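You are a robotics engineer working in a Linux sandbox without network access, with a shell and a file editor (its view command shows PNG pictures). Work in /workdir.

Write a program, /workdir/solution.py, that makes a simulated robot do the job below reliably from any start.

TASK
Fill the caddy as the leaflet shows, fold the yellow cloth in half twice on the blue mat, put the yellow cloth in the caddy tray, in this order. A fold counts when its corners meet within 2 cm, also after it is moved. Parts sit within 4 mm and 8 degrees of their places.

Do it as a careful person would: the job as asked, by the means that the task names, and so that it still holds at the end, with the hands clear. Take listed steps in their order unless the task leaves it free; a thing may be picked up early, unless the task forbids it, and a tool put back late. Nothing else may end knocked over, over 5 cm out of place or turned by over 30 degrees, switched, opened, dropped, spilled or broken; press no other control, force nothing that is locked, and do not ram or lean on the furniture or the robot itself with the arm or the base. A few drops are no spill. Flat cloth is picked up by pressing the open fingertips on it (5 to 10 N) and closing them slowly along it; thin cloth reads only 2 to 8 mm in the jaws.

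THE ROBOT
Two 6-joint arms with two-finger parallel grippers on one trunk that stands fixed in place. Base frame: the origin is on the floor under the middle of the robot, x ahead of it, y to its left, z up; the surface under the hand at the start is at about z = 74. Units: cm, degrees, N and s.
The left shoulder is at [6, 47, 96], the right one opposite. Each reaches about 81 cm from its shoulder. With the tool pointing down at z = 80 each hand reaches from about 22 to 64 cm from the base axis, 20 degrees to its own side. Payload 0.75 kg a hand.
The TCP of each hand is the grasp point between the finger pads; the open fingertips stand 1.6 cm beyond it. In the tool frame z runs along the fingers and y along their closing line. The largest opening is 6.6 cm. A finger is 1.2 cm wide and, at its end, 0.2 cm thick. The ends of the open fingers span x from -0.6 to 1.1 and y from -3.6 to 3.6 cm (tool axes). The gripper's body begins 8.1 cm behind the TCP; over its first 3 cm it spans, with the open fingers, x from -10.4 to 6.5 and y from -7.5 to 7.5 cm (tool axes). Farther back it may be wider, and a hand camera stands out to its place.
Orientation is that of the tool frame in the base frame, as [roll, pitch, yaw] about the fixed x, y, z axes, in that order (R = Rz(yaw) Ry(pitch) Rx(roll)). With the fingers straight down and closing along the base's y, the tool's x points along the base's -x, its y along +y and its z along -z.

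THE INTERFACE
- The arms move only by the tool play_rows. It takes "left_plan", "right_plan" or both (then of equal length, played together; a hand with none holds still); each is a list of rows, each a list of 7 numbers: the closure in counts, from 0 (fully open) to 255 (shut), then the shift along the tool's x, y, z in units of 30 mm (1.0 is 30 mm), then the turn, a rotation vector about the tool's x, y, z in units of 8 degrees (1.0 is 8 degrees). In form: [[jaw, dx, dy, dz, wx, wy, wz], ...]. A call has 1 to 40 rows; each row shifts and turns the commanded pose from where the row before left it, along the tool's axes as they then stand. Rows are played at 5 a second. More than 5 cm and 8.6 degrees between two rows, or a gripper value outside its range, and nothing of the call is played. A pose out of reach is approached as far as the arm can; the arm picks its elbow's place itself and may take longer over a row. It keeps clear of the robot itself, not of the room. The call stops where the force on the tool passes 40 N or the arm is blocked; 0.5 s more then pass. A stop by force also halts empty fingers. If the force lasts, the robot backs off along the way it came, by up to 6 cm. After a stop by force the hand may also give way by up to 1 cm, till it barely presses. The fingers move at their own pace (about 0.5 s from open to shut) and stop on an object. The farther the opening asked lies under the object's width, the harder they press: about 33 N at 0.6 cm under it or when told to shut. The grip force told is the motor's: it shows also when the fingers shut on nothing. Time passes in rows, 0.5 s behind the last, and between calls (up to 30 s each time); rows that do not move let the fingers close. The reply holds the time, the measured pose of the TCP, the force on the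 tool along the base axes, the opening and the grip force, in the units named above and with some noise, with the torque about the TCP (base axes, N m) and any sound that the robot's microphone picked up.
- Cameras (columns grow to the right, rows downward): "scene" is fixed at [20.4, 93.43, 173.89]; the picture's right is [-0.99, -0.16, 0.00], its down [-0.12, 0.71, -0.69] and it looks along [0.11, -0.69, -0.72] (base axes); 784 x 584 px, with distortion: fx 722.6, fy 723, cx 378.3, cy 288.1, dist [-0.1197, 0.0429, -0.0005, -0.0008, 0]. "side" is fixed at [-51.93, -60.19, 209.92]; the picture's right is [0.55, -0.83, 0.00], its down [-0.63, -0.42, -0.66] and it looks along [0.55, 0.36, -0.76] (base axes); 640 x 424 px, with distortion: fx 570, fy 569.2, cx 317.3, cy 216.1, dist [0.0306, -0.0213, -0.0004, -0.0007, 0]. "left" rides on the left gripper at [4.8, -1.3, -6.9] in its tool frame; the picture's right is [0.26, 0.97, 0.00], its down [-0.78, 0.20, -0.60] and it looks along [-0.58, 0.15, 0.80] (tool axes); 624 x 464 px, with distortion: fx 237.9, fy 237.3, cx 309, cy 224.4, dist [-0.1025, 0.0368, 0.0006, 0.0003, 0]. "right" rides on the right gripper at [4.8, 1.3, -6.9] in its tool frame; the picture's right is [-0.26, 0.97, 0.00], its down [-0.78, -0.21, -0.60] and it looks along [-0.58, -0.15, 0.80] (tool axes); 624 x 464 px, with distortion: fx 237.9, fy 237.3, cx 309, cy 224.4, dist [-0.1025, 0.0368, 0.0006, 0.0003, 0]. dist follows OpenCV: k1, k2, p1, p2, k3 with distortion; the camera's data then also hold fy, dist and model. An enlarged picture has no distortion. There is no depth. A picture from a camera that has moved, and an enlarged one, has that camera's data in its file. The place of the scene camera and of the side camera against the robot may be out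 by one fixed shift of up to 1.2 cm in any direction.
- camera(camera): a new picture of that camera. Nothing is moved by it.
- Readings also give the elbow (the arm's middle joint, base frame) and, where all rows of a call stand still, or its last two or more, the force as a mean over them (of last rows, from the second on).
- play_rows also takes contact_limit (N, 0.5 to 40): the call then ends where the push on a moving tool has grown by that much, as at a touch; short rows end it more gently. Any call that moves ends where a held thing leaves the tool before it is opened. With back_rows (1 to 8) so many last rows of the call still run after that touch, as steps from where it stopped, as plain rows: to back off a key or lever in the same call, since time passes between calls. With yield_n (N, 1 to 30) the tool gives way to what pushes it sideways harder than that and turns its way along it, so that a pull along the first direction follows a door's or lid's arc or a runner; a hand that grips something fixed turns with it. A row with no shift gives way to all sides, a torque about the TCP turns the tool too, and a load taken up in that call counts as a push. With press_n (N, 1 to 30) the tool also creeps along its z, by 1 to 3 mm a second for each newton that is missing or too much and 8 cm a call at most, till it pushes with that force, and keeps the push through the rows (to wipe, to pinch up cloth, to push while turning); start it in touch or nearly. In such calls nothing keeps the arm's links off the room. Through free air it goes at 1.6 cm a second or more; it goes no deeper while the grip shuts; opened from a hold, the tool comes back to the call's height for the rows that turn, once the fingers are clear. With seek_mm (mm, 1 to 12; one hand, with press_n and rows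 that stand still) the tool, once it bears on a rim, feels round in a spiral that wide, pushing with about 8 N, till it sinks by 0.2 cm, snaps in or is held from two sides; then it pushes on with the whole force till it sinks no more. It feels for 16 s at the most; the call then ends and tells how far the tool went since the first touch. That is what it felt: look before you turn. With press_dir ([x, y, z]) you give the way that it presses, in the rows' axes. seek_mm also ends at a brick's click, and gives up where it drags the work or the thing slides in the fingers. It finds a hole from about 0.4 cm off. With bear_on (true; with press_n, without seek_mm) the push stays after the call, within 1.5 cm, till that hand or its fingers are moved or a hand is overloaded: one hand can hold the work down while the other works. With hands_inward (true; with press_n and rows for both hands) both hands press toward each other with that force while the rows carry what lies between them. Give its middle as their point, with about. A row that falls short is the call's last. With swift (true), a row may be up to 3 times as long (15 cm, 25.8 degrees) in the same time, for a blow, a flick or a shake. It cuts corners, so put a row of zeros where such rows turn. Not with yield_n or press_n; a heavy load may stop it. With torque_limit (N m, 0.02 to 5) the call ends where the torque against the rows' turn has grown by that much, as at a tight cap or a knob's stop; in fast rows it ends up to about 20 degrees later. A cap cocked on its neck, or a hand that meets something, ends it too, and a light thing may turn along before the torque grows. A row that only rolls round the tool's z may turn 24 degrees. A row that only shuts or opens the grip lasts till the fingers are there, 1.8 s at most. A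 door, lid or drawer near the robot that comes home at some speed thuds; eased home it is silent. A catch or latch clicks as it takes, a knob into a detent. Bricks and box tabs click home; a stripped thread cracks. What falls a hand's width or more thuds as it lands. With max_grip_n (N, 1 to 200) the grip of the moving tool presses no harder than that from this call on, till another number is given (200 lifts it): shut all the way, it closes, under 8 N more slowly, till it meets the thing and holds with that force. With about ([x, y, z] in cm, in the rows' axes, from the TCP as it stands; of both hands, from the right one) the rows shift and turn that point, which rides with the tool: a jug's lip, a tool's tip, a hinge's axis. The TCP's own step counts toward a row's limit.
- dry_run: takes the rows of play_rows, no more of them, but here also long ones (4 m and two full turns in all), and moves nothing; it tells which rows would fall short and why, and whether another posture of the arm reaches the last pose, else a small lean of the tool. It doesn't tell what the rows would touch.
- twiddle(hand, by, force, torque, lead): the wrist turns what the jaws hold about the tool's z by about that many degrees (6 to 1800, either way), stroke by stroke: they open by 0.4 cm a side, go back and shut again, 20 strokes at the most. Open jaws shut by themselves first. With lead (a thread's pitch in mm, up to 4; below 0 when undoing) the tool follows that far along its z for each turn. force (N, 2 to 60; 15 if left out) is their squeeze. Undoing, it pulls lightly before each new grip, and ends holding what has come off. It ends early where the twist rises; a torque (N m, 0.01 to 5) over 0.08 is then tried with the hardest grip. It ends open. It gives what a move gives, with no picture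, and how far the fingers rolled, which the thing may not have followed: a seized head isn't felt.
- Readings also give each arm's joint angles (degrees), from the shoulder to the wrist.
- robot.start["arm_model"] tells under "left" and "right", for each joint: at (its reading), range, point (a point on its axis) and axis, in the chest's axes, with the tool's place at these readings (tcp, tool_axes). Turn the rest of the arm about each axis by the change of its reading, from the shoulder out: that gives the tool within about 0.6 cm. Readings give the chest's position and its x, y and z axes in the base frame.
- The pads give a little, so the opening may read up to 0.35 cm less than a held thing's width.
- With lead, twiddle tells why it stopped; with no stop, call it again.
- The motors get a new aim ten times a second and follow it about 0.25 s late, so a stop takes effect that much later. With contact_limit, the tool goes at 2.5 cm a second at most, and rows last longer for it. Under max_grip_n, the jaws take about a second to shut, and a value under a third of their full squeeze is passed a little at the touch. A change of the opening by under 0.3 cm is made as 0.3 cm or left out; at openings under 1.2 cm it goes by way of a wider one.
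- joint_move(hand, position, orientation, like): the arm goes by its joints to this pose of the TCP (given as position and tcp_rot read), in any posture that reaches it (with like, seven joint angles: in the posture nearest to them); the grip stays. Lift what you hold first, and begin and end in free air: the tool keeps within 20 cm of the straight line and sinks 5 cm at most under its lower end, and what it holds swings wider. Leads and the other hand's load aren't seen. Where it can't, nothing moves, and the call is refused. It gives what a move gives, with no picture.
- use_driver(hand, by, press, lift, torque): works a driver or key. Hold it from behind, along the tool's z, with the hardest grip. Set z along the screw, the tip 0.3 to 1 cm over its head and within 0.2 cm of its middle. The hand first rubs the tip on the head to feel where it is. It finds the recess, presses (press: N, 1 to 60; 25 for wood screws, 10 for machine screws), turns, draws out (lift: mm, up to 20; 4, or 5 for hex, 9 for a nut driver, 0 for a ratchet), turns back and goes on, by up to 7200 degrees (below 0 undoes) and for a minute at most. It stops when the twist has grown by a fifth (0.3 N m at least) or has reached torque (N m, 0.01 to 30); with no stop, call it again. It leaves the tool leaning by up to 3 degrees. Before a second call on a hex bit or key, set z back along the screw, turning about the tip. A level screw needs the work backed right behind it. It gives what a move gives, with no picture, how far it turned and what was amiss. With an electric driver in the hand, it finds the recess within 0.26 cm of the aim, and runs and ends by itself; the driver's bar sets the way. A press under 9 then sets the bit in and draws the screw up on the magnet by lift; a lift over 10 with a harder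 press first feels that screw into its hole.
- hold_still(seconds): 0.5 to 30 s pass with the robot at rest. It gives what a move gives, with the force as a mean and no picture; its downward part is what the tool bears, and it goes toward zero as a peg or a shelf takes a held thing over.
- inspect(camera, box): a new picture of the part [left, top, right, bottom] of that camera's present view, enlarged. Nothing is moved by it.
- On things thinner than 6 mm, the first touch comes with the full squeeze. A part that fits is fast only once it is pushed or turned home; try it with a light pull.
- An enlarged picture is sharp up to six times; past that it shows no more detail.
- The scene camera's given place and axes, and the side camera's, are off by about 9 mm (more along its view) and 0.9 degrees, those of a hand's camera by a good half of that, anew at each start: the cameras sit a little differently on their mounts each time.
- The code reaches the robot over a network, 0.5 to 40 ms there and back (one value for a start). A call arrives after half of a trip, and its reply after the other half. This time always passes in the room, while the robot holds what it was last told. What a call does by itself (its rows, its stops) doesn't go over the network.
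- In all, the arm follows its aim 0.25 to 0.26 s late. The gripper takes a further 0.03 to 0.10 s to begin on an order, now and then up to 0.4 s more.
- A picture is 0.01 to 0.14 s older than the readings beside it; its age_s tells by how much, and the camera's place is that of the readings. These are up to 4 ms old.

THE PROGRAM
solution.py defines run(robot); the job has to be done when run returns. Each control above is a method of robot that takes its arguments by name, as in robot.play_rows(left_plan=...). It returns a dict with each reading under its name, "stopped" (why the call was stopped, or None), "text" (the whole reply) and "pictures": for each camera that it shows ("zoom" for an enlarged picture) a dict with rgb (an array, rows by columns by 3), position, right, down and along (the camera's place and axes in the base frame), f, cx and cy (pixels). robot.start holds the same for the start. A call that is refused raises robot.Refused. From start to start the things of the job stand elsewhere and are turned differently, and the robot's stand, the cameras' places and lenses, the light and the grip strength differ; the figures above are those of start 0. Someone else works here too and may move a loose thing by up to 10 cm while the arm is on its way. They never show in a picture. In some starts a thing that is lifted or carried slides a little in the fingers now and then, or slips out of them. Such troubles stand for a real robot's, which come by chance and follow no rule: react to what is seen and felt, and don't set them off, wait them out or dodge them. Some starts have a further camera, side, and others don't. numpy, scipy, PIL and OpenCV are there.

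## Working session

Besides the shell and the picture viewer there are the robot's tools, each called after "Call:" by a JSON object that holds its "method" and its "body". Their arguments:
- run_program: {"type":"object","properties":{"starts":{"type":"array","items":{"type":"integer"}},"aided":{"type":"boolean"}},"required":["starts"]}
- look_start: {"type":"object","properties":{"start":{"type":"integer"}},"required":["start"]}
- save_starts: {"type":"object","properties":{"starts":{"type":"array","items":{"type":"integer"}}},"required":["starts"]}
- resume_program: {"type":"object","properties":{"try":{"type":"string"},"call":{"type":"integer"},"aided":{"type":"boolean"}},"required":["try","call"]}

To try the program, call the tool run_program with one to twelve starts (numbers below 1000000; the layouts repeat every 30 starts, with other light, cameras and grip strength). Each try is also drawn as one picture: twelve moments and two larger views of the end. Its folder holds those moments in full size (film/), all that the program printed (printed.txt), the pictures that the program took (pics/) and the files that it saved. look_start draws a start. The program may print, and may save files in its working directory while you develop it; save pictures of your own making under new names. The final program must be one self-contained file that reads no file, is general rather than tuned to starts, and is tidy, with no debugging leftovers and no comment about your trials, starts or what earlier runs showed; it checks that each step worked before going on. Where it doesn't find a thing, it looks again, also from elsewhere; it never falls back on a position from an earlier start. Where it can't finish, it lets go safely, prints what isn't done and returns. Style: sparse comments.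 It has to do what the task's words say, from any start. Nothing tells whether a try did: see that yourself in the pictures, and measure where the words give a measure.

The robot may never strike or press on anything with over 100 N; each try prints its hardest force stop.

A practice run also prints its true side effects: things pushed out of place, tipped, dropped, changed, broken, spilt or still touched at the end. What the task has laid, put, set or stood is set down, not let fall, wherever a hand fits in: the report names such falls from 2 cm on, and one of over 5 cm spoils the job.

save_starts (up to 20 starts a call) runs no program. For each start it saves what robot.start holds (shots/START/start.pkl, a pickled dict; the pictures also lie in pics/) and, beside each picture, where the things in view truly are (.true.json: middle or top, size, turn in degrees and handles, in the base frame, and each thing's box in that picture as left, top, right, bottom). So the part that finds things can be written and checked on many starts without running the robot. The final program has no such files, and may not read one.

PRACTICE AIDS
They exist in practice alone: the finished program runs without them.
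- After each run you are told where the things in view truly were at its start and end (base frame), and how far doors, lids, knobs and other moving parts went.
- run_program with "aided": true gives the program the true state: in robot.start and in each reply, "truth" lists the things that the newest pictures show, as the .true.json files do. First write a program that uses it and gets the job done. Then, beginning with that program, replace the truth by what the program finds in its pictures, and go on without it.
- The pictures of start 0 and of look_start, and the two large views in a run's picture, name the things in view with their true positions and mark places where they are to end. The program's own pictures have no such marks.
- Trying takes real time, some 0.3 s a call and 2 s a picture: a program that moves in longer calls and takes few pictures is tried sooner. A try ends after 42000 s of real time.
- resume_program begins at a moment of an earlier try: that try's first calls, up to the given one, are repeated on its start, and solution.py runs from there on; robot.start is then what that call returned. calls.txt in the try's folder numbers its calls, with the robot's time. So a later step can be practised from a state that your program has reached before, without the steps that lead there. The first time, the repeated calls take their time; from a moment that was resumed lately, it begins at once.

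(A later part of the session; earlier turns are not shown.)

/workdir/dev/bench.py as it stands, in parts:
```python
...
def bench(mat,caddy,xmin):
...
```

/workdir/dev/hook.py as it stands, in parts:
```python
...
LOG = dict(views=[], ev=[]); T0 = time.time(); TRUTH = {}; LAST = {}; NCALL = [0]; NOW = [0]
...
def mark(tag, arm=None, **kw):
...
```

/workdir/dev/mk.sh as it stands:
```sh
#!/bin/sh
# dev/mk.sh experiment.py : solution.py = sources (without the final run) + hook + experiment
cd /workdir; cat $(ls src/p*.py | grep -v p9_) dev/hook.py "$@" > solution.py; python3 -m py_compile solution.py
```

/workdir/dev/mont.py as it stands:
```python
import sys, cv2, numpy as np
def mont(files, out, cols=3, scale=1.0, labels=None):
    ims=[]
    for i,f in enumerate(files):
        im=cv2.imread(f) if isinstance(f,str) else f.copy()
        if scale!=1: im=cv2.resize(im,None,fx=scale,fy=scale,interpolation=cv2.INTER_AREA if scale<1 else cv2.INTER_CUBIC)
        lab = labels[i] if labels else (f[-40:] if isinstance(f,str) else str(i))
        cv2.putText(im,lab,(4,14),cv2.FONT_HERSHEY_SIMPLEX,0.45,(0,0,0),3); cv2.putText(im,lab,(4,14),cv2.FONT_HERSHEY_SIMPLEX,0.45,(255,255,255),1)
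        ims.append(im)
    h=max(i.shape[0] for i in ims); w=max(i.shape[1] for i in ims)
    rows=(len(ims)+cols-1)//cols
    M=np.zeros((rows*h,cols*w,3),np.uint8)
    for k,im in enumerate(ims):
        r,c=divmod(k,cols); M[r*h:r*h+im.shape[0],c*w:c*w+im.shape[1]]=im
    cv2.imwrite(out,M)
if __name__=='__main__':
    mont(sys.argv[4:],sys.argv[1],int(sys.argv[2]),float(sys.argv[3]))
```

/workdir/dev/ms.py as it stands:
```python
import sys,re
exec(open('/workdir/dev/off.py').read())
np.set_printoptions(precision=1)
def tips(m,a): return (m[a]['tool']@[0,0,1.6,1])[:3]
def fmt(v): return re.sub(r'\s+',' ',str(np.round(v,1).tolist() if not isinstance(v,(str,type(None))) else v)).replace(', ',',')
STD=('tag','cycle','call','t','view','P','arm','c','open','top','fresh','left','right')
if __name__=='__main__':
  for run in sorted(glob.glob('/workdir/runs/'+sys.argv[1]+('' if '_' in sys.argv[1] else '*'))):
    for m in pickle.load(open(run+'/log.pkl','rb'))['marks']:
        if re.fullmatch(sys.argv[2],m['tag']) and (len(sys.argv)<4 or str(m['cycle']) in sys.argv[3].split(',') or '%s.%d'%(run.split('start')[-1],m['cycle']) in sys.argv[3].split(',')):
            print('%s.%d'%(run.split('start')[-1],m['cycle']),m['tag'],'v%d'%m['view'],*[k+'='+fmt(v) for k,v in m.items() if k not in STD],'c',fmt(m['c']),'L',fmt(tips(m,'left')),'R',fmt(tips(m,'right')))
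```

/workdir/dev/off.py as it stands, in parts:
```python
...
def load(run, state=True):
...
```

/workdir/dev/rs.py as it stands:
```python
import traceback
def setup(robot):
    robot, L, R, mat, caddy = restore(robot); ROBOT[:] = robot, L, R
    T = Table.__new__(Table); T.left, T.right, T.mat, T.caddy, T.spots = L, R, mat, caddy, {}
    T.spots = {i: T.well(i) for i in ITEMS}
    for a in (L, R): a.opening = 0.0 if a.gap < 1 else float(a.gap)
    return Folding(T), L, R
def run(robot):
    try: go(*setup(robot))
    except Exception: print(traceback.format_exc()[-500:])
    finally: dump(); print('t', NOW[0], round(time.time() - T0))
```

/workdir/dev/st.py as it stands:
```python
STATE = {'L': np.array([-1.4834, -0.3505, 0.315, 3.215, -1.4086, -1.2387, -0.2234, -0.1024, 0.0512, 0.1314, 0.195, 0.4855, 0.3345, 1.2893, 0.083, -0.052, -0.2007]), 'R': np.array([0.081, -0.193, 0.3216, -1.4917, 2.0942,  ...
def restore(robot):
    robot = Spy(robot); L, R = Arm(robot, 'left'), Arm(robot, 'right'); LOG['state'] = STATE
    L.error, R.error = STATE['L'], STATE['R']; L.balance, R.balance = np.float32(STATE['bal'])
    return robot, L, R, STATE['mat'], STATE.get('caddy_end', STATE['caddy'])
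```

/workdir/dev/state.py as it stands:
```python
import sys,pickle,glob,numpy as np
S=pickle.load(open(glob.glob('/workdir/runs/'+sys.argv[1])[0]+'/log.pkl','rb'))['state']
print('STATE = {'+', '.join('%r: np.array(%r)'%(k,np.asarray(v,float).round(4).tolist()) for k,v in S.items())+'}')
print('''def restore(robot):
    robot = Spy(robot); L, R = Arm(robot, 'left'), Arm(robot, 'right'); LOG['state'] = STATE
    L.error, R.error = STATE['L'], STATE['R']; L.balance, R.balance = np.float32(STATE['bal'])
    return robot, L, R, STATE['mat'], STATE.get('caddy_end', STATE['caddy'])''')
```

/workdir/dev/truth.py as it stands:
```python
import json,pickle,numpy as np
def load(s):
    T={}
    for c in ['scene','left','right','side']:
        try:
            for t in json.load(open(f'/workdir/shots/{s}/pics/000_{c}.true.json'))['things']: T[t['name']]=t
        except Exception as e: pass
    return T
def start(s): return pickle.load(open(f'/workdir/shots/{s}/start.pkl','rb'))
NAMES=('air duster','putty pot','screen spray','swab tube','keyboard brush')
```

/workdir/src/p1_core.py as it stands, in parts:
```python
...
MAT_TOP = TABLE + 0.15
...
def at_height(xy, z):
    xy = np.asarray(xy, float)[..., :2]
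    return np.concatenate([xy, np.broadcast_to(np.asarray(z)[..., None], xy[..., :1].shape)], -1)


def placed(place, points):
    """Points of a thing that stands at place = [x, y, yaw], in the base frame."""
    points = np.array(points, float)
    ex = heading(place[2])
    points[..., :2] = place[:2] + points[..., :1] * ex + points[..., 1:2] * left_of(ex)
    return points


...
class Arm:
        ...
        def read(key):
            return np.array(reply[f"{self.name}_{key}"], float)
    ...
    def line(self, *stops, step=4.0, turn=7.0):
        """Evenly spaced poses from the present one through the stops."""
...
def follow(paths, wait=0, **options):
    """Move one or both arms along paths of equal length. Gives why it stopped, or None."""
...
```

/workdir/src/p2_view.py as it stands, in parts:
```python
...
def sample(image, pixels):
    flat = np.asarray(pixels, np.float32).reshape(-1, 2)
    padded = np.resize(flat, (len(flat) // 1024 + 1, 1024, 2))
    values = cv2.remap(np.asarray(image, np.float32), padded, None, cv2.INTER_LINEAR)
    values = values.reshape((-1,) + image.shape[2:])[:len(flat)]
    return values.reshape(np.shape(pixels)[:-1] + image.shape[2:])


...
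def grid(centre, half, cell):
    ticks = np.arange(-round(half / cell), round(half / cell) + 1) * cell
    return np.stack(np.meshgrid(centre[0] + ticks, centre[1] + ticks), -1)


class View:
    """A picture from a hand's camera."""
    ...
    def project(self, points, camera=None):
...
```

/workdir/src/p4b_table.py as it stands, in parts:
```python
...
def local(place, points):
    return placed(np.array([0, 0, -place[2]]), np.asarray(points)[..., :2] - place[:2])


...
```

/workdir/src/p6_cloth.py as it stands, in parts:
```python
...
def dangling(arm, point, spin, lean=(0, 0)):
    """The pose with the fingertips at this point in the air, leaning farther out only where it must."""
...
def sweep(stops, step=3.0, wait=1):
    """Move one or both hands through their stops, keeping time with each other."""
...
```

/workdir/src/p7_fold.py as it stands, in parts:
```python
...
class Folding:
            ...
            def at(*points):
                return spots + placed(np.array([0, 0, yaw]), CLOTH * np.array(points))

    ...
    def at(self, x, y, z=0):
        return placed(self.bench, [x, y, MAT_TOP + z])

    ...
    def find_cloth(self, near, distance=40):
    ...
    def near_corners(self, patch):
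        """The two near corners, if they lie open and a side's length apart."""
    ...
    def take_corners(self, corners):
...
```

View /workdir/view/a.png

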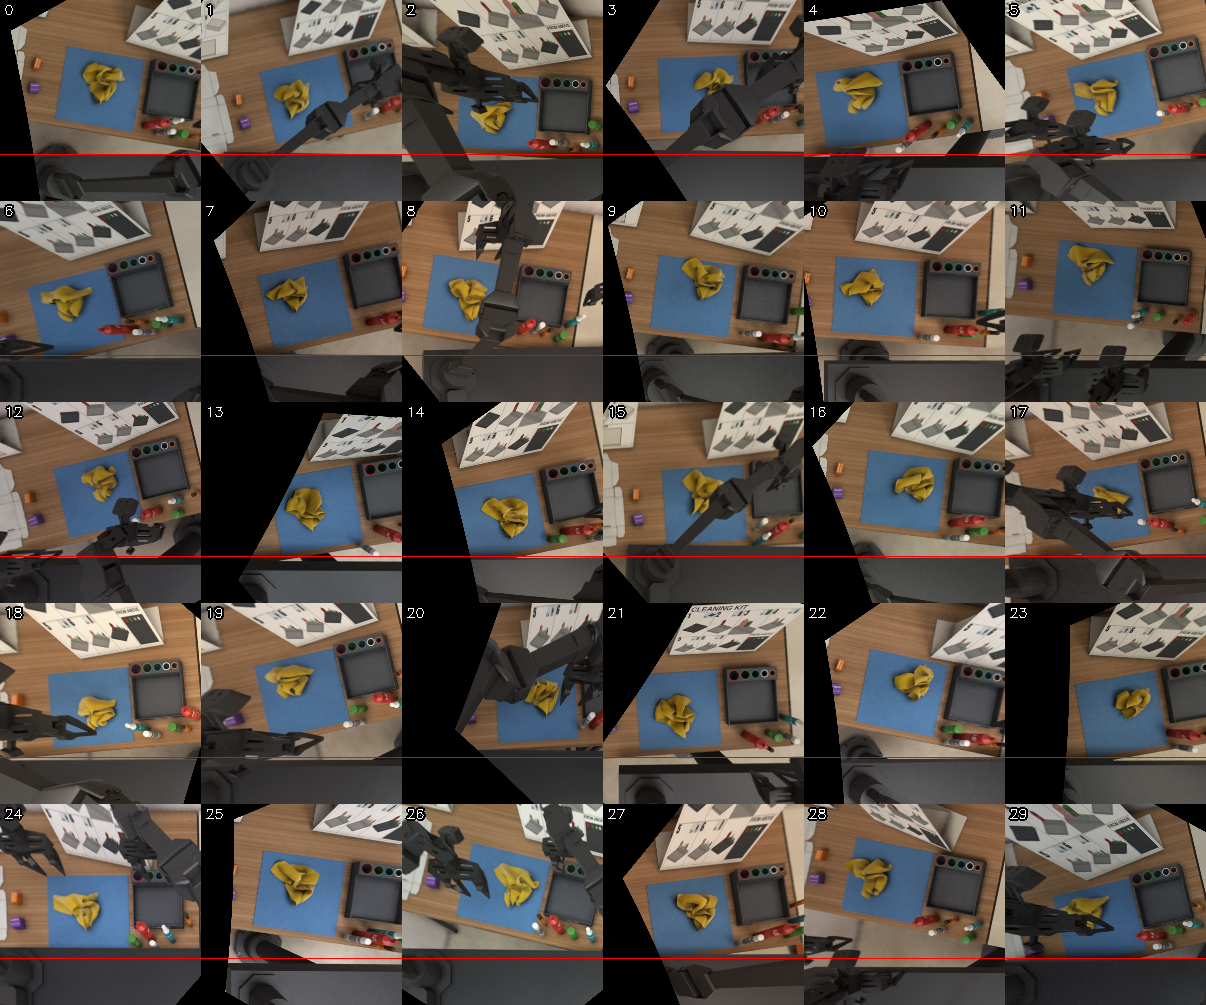

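```bash
cd /workdir
python3 dev/state.py '029_start0' > dev/st.py; cat > dev/y2.py <<'E'
SHOTS = {'hung', 'laid'}
P.update(depth=1.2)
def go(F, L, R):
    c = F.near_corners(F.find_cloth(F.at(10, 14)[:2])); F.take_corners(c); mark('held', L)
    def fast(*stops, span=25.5, wait=3):
        r = follow({a: [dangling(a, F.at(x, 3 + y, z), F.yaw - 50 * a.side) for x, z in stops] for a, y in ((R, 0), (L, span))}, wait=wait, swift=True)
    def slow(*stops, span=25.5, wait=0):
        sweep({a: [dangling(a, F.at(x, 3 + y, z), F.yaw - 50 * a.side) for x, z in stops] for a, y in ((R, 0), (L, span))}, 4.5, wait)
    V = dict(a=[(0,30),(-5,30),(-10,29),(-5,21),(-1,14)], b=[(0,30),(-4,30),(-8,28),(-4,22),(0,16)], c=[(-16,30),(-8,25),(0,19),(3,14)], d=[(0,30),(-6,30),(-11,27),(-7,19),(-3,13)])
    for k, path in V.items():
        for way in (1, -1):
            def m(x, z): return 12 + way * (6 + x), z
            slow((12 - 8 * way, 14), (12, 30), m(*path[0]), wait=4)
            if k == 'a': mark('hung')
            fast(*[m(*p) for p in path[1:]], wait=1); slow(m(7, 6)); mark('laid')
            c = LOG['marks'][-1]['c']; print(k, way, np.sort(local(F.bench, c)[:, 0] - m(7, 6)[0]).round(1), end=' | ')
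E
dev/mk.sh dev/st.py dev/rs.py dev/y2.py
```

```text
(no output)
```

Call:
{"method": "resume_program", "body": {"try": "016_start0", "call": 201, "aided": true}}

```text
start 0: the program ran to its end; ended at 420 s after 64 calls; force stops 0; side effects: screen cloth is still touched; picture: runs/035_start0/film.png
truly, at the start (base frame, cm): air duster middle [32.5, -5.3, 79.9], turned -26.0 degrees; putty pot middle [27.5, -19.3, 76.8], turned 145.0 degrees; screen spray middle [33.4, -12.1, 79.3], turned 169.0 degrees; swab tube middle [28.5, -10.8, 78.0], turned -97.0 degrees; keyboard brush middle [26.7, -27.7, 77.8], turned -112.0 degrees; yellow cloth middle [53.8, 16.8, 76.0], its own corners [[41.8, 19.5, 75.6], [45.9, 15.8, 74.3], [55.4, 5.0, 74.3], [58.7, 21.7, 77.6]], 29% lying open; blue mat top [50.5, 17.5, 74.2], turned -100.0 degrees; caddy tray top [46.5, -17.3, 74.4], turned -100.0 degrees; caddy middle [49.5, -17.8, 75.5], turned -100.0 degrees
truly, at the end (base frame, cm): air duster middle [60.3, -11.9, 80.3], turned -81.0 degrees; putty pot middle [59.4, -17.2, 77.2], turned 153.0 degrees; screen spray middle [58.6, -22.1, 79.7], turned -127.0 degrees; swab tube middle [57.8, -26.3, 78.4], turned -74.0 degrees; keyboard brush middle [57.2, -30.1, 78.2], turned -94.0 degrees; yellow cloth middle [44.9, 17.4, 75.5], its own corners [[31.7, 7.0, 81.5], [37.1, 31.8, 80.8], [56.0, 29.3, 74.3], [50.5, 7.2, 74.3]], 68% lying open; blue mat top [50.5, 17.5, 74.2], turned -100.0 degrees; caddy tray top [45.6, -18.2, 74.4], turned -100.0 degrees; fan carton middle [50.7, 51.4, 75.2], turned -93.0 degrees; white spares box right front ear middle [47.6, 60.8, 74.1], turned to -0.0 degrees (shut 90.0, open 0.0); paste carton middle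 [62.6, 49.9, 75.1], turned -16.0 degrees; caddy middle [48.5, -18.7, 75.5], turned -100.0 degrees; white spares box right side middle [57.3, 59.1, 74.1], turned to 0.0 degrees (shut 90.0, open 0.0); white spares box right back ear middle [66.6, 57.6, 74.1], turned to 0.0 degrees (shut 90.0, open 0.0); white spares box inner wall middle [45.0, 73.7, 74.1], turned to 0.0 degrees (shut 90.0, open 0.0); white spares box wall top middle [47.5, 73.3, 74.1], turned to -0.0 degrees (shut 90.0, open 0.0)
truly, parts that move: white spares box right back ear turns from 90 (shut) to 0 (open) degrees: 0 at the start, 0 to 0 on the way, 0 at the end; white spares box right side turns from 90 (shut) to 0 (open) degrees: 0 at the start, 0 to 0 on the way, 0 at the end; white spares box right lid wing turns from 90 (shut) to 0 (open) degrees: 0 at the start, 0 to 0 on the way, 0 at the end; white spares box right front ear turns from 90 (shut) to 0 (open) degrees: -0 at the start, -0 to -0 on the way, -0 at the end; white spares box inner wall turns from 90 (shut) to 0 (open) degrees: 0 at the start, 0 to 0 on the way, 0 at the end; white spares box wall top turns from 90 (shut) to 0 (open) degrees: -0 at the start, -0 to -0 on the way, -0 at the end
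a 1 [-18.  -17.1  -0.7   0. ] | a -1 [ 0.1  0.5 15.9 22.1] | b 1 [-13.7 -10.4  -0.8  -0. ] | b -1 [ 0.   0.3 16.5 19.8] | c 1 [-18.5 -18.3  -0.6   0.3] | c -1 [-0.2  0.  21.3 21.6] | d 1 [-13.2 -12.1  -0.9  -0.1] | d -1 [ 0.2  0.3 18.6 19.3] | t 420.4 208
```

```bash
cd /workdir && python3 dev/tg.py 035 'hung|laid' 5; grep -c STOP runs/035*/log.txt; grep held runs/035*/log.txt
```

```text
10
0
[30 369 72] MARK held 0.06 0.15 {}
```

View /workdir/view/a.png

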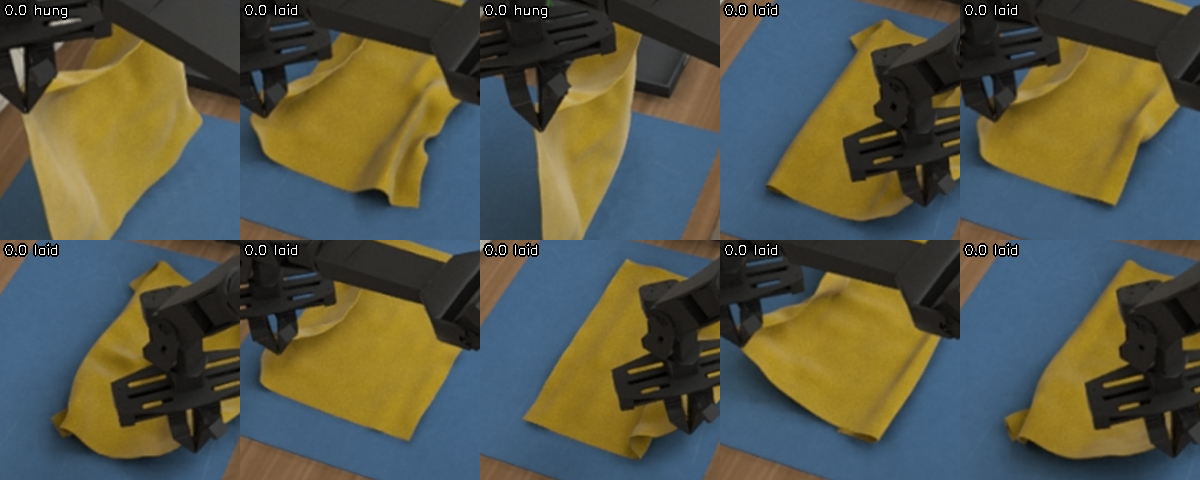

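```bash
cd /workdir && cat > dev/t6.py <<'E'
exec(open('/workdir/dev/off.py').read())
D=load('013_start0',state=False); L,R=D['arms']['left'],D['arms']['right']
ims=[];tags=[]
for s in (0,3,8,9,16,22):
  for cam in ('scene','side'):
    st=TR.start(s)
    if cam not in st['pictures']: continue
    v=View(L,st['pictures'][cam])
    sp=grid((0,0),60,.4); sp=np.stack([10-sp[...,1],0-sp[...,0]],-1)
    im=np.uint8(np.clip(sample(v.raw,v.project(at_height(sp,83),v.reading))*1.5,0,255))[...,::-1].copy()
    for x in (18,0,-10): cv2.line(im,(0,int((70-x)/.4)),(300,int((70-x)/.4)),(0,0,255),1)
    ims.append(im[60:]); tags.append('%d %s'%(s,cam))
mont(ims[:12],'/workdir/view/a.png',4,1,tags)
E
python3 dev/t6.py
```

```text
(no output)
```

View /workdir/view/a.png

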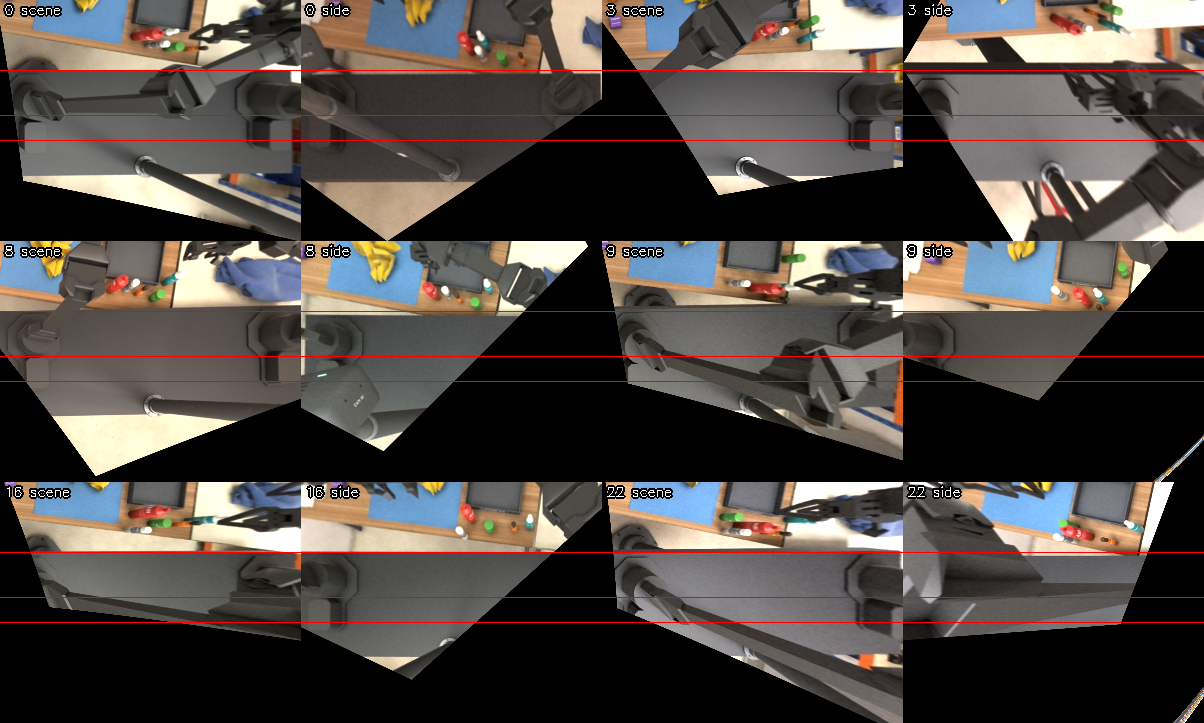

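```bash
cd /workdir && cat > dev/y2.py <<'E'
SHOTS = {'hung', 'laid', 'bent'}
P.update(depth=1.3)
def go(F, L, R):
    c = F.near_corners(F.find_cloth(F.at(10, 14)[:2])); F.take_corners(c); mark('held', L)
    def slow(bench, *stops, span=26, wait=0):
        sweep({a: [dangling(a, placed(bench, [x, 2 + y, MAT_TOP + z]), bench[2] - 75 * a.side) for x, z in stops] for a, y in ((R, 0), (L, span))}, 4.5, wait)
    B, S = F.bench, np.array([17.5, -12, 0])
    def arc(r, *angles): return [(-r * np.cos(np.radians(a)), 8.85 + r * np.sin(np.radians(a))) for a in angles]
    def lay(way):
        slow(B, (12 - 12 * way, 31), wait=2); mark('hung')
        slow(B, *[(12 + way * x, z) for x, z in ((-11, 28), (-4, 25), (4, 18), (13, 9))], wait=1); mark('laid')
        print(way, np.sort(local(B, LOG['marks'][-1]['c'])[:, 0] - 12 - 13 * way).round(1), end=' | ')
    slow(B, (4, 14), (8, 31))
    for r in (21, 23.5):
        slow(S, (8, 31), *arc(21, 90, 70, 50), *arc(r, 30, 15), wait=2); mark('bent')
        slow(S, *arc(r, 30, 50, 70, 90), (6, 33)); lay(1)
        slow(B, (12, 31)); slow(S, (8, 30), (-6, 27), (-18, 19), wait=1); mark('bent')
        slow(S, (-12, 39), (6, 39)); lay(-1); slow(B, (8, 31))
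E
dev/mk.sh dev/st.py dev/rs.py dev/y2.py
```

```text
(no output)
```

Call:
{"method": "resume_program", "body": {"try": "016_start0", "call": 201, "aided": true}}

```text
start 0: the program ran to its end; ended at 414 s after 53 calls; force stops 0; side effects: screen cloth is still touched; picture: runs/036_start0/film.png
truly, at the start (base frame, cm): air duster middle [32.5, -5.3, 79.9], turned -26.0 degrees; putty pot middle [27.5, -19.3, 76.8], turned 145.0 degrees; screen spray middle [33.4, -12.1, 79.3], turned 169.0 degrees; swab tube middle [28.5, -10.8, 78.0], turned -97.0 degrees; keyboard brush middle [26.7, -27.7, 77.8], turned -112.0 degrees; yellow cloth middle [53.8, 16.8, 76.0], its own corners [[41.8, 19.5, 75.6], [45.9, 15.8, 74.3], [55.4, 5.0, 74.3], [58.7, 21.7, 77.6]], 29% lying open; blue mat top [50.5, 17.5, 74.2], turned -100.0 degrees; caddy tray top [46.5, -17.3, 74.4], turned -100.0 degrees; caddy middle [49.5, -17.8, 75.5], turned -100.0 degrees
truly, at the end (base frame, cm): air duster middle [60.3, -11.9, 80.3], turned -81.0 degrees; putty pot middle [59.4, -17.2, 77.2], turned 153.0 degrees; screen spray middle [58.6, -22.1, 79.7], turned -127.0 degrees; swab tube middle [57.8, -26.3, 78.4], turned -74.0 degrees; keyboard brush middle [57.2, -30.1, 78.2], turned -94.0 degrees; yellow cloth middle [49.8, 20.8, 76.8], its own corners [[43.2, 16.1, 75.4], [56.9, 28.2, 89.8], [45.1, 35.3, 74.3], [37.7, 8.0, 74.5]], 51% lying open; blue mat top [50.5, 17.5, 74.2], turned -100.0 degrees; caddy tray top [45.6, -18.2, 74.4], turned -100.0 degrees; caddy middle [48.5, -18.7, 75.5], turned -100.0 degrees; paste carton middle [62.6, 49.9, 75.1], turned -16.0 degrees; fan carton middle [50.7, 51.4, 75.2], turned -93.0 degrees;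 leaflet middle [77.9, -18.1, 87.3], turned -106.0 degrees; white spares box right back ear middle [66.6, 57.6, 74.1], turned to 0.0 degrees (shut 90.0, open 0.0); white spares box right side middle [57.3, 59.1, 74.1], turned to 0.0 degrees (shut 90.0, open 0.0); white spares box right front ear middle [47.6, 60.8, 74.1], turned to -0.0 degrees (shut 90.0, open 0.0); white spares box right lid wing middle [76.1, 56.9, 74.1], turned to 0.0 degrees (shut 90.0, open 0.0)
truly, parts that move: white spares box right back ear turns from 90 (shut) to 0 (open) degrees: 0 at the start, 0 to 0 on the way, 0 at the end; white spares box right side turns from 90 (shut) to 0 (open) degrees: 0 at the start, 0 to 0 on the way, 0 at the end; white spares box right lid wing turns from 90 (shut) to 0 (open) degrees: 0 at the start, 0 to 0 on the way, 0 at the end; white spares box right front ear turns from 90 (shut) to 0 (open) degrees: -0 at the start, -0 to -0 on the way, -0 at the end; white spares box inner wall turns from 90 (shut) to 0 (open) degrees: 0 at the start, 0 to 0 on the way, 0 at the end; white spares box wall top turns from 90 (shut) to 0 (open) degrees: -0 at the start, -0 to -0 on the way, -0 at the end
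1 [-21.5 -19.7  -0.7  -0.6] | -1 [-0.2  0.4 21.9 24. ] | File "solution.py", line 1515, in slow
    sweep({a: [dangling(a, placed(bench, [x, 2 + y, MAT_TOP + z]), bench[2] - 75 * a.side) for x, z in stops] for a, y in ((R, 0), (L, span))}, 4.5, wait)
    ~~~~~^^^^^^^^^^^^^^^^^^^^^^^^^^^^^^^^^^^^^^^^^^^^^^^^^^^^^^^^^^^^^^^^^^^^^^^^^^^^^^^^^^^^^^^^^^^^^^^^^^^^^^^^^^^^^^^^^^^^^^^^^^^^^^^^^^^^^^^^^^^^^^^^^
  File "solution.py", line 1045, in sweep
    raise Trouble("a move with the cloth was stopped")
<run_path>.Trouble: a move with the cloth was stopped

t 414.4 189
```

```bash
cd /workdir && python3 dev/tg.py 036 'hung|laid|bent' 6; grep STOP runs/036*/log.txt; grep held runs/036*/log.txt; python3 dev/ms.py 036 'hung|bent'
```

```text
8
[53 414 189] STOP play_rows stopped in row 8 (right hand): the held thing left the tool; the commanded pose is now the measured one
[30 372 83] MARK held 0.22 0.12 {}
[53 414 189] STOP play_rows stopped in row 8 (right hand): the held thing left the tool; the commanded pose is now the measured one
0.0 bent v11 c [[-2.4,-9.6,89.4],[-2.8,17.0,89.6],[17.9,19.3,77.6],[18.2,-9.8,76.3]] L [-2.2,16.1,87.7] R [-2.2,-10.3,87.9]
0.0 hung v12 c [[32.4,6.4,106.7],[38.0,32.4,107.1],[40.5,34.2,79.7],[33.4,6.0,78.4]] L [38.2,31.8,105.2] R [32.4,6.6,105.0]
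0.0 bent v14 c [[-0.6,-9.3,94.7],[-1.1,16.8,94.7],[18.1,19.7,77.7],[18.1,-9.6,76.0]] L [-0.5,15.9,92.8] R [-0.5,-10.2,93.3]
0.0 hung v15 c [[55.8,1.3,106.1],[60.9,27.7,106.2],[61.4,30.6,79.8],[55.4,2.4,76.9]] L [61.6,26.8,104.8] R [56.0,1.5,104.5]
0.0 bent v17 c [[-4.2,-8.3,89.4],[-5.1,17.3,89.8],[18.6,20.2,80.6],[18.8,-9.2,78.5]] L [-4.4,16.1,88.2] R [-4.6,-9.8,88.7]
0.0 hung v18 c [[33.2,7.1,105.3],[37.5,32.7,106.8],[41.5,36.1,79.9],[35.7,8.1,76.0]] L [37.7,31.9,105.2] R [32.4,6.5,104.8]
```

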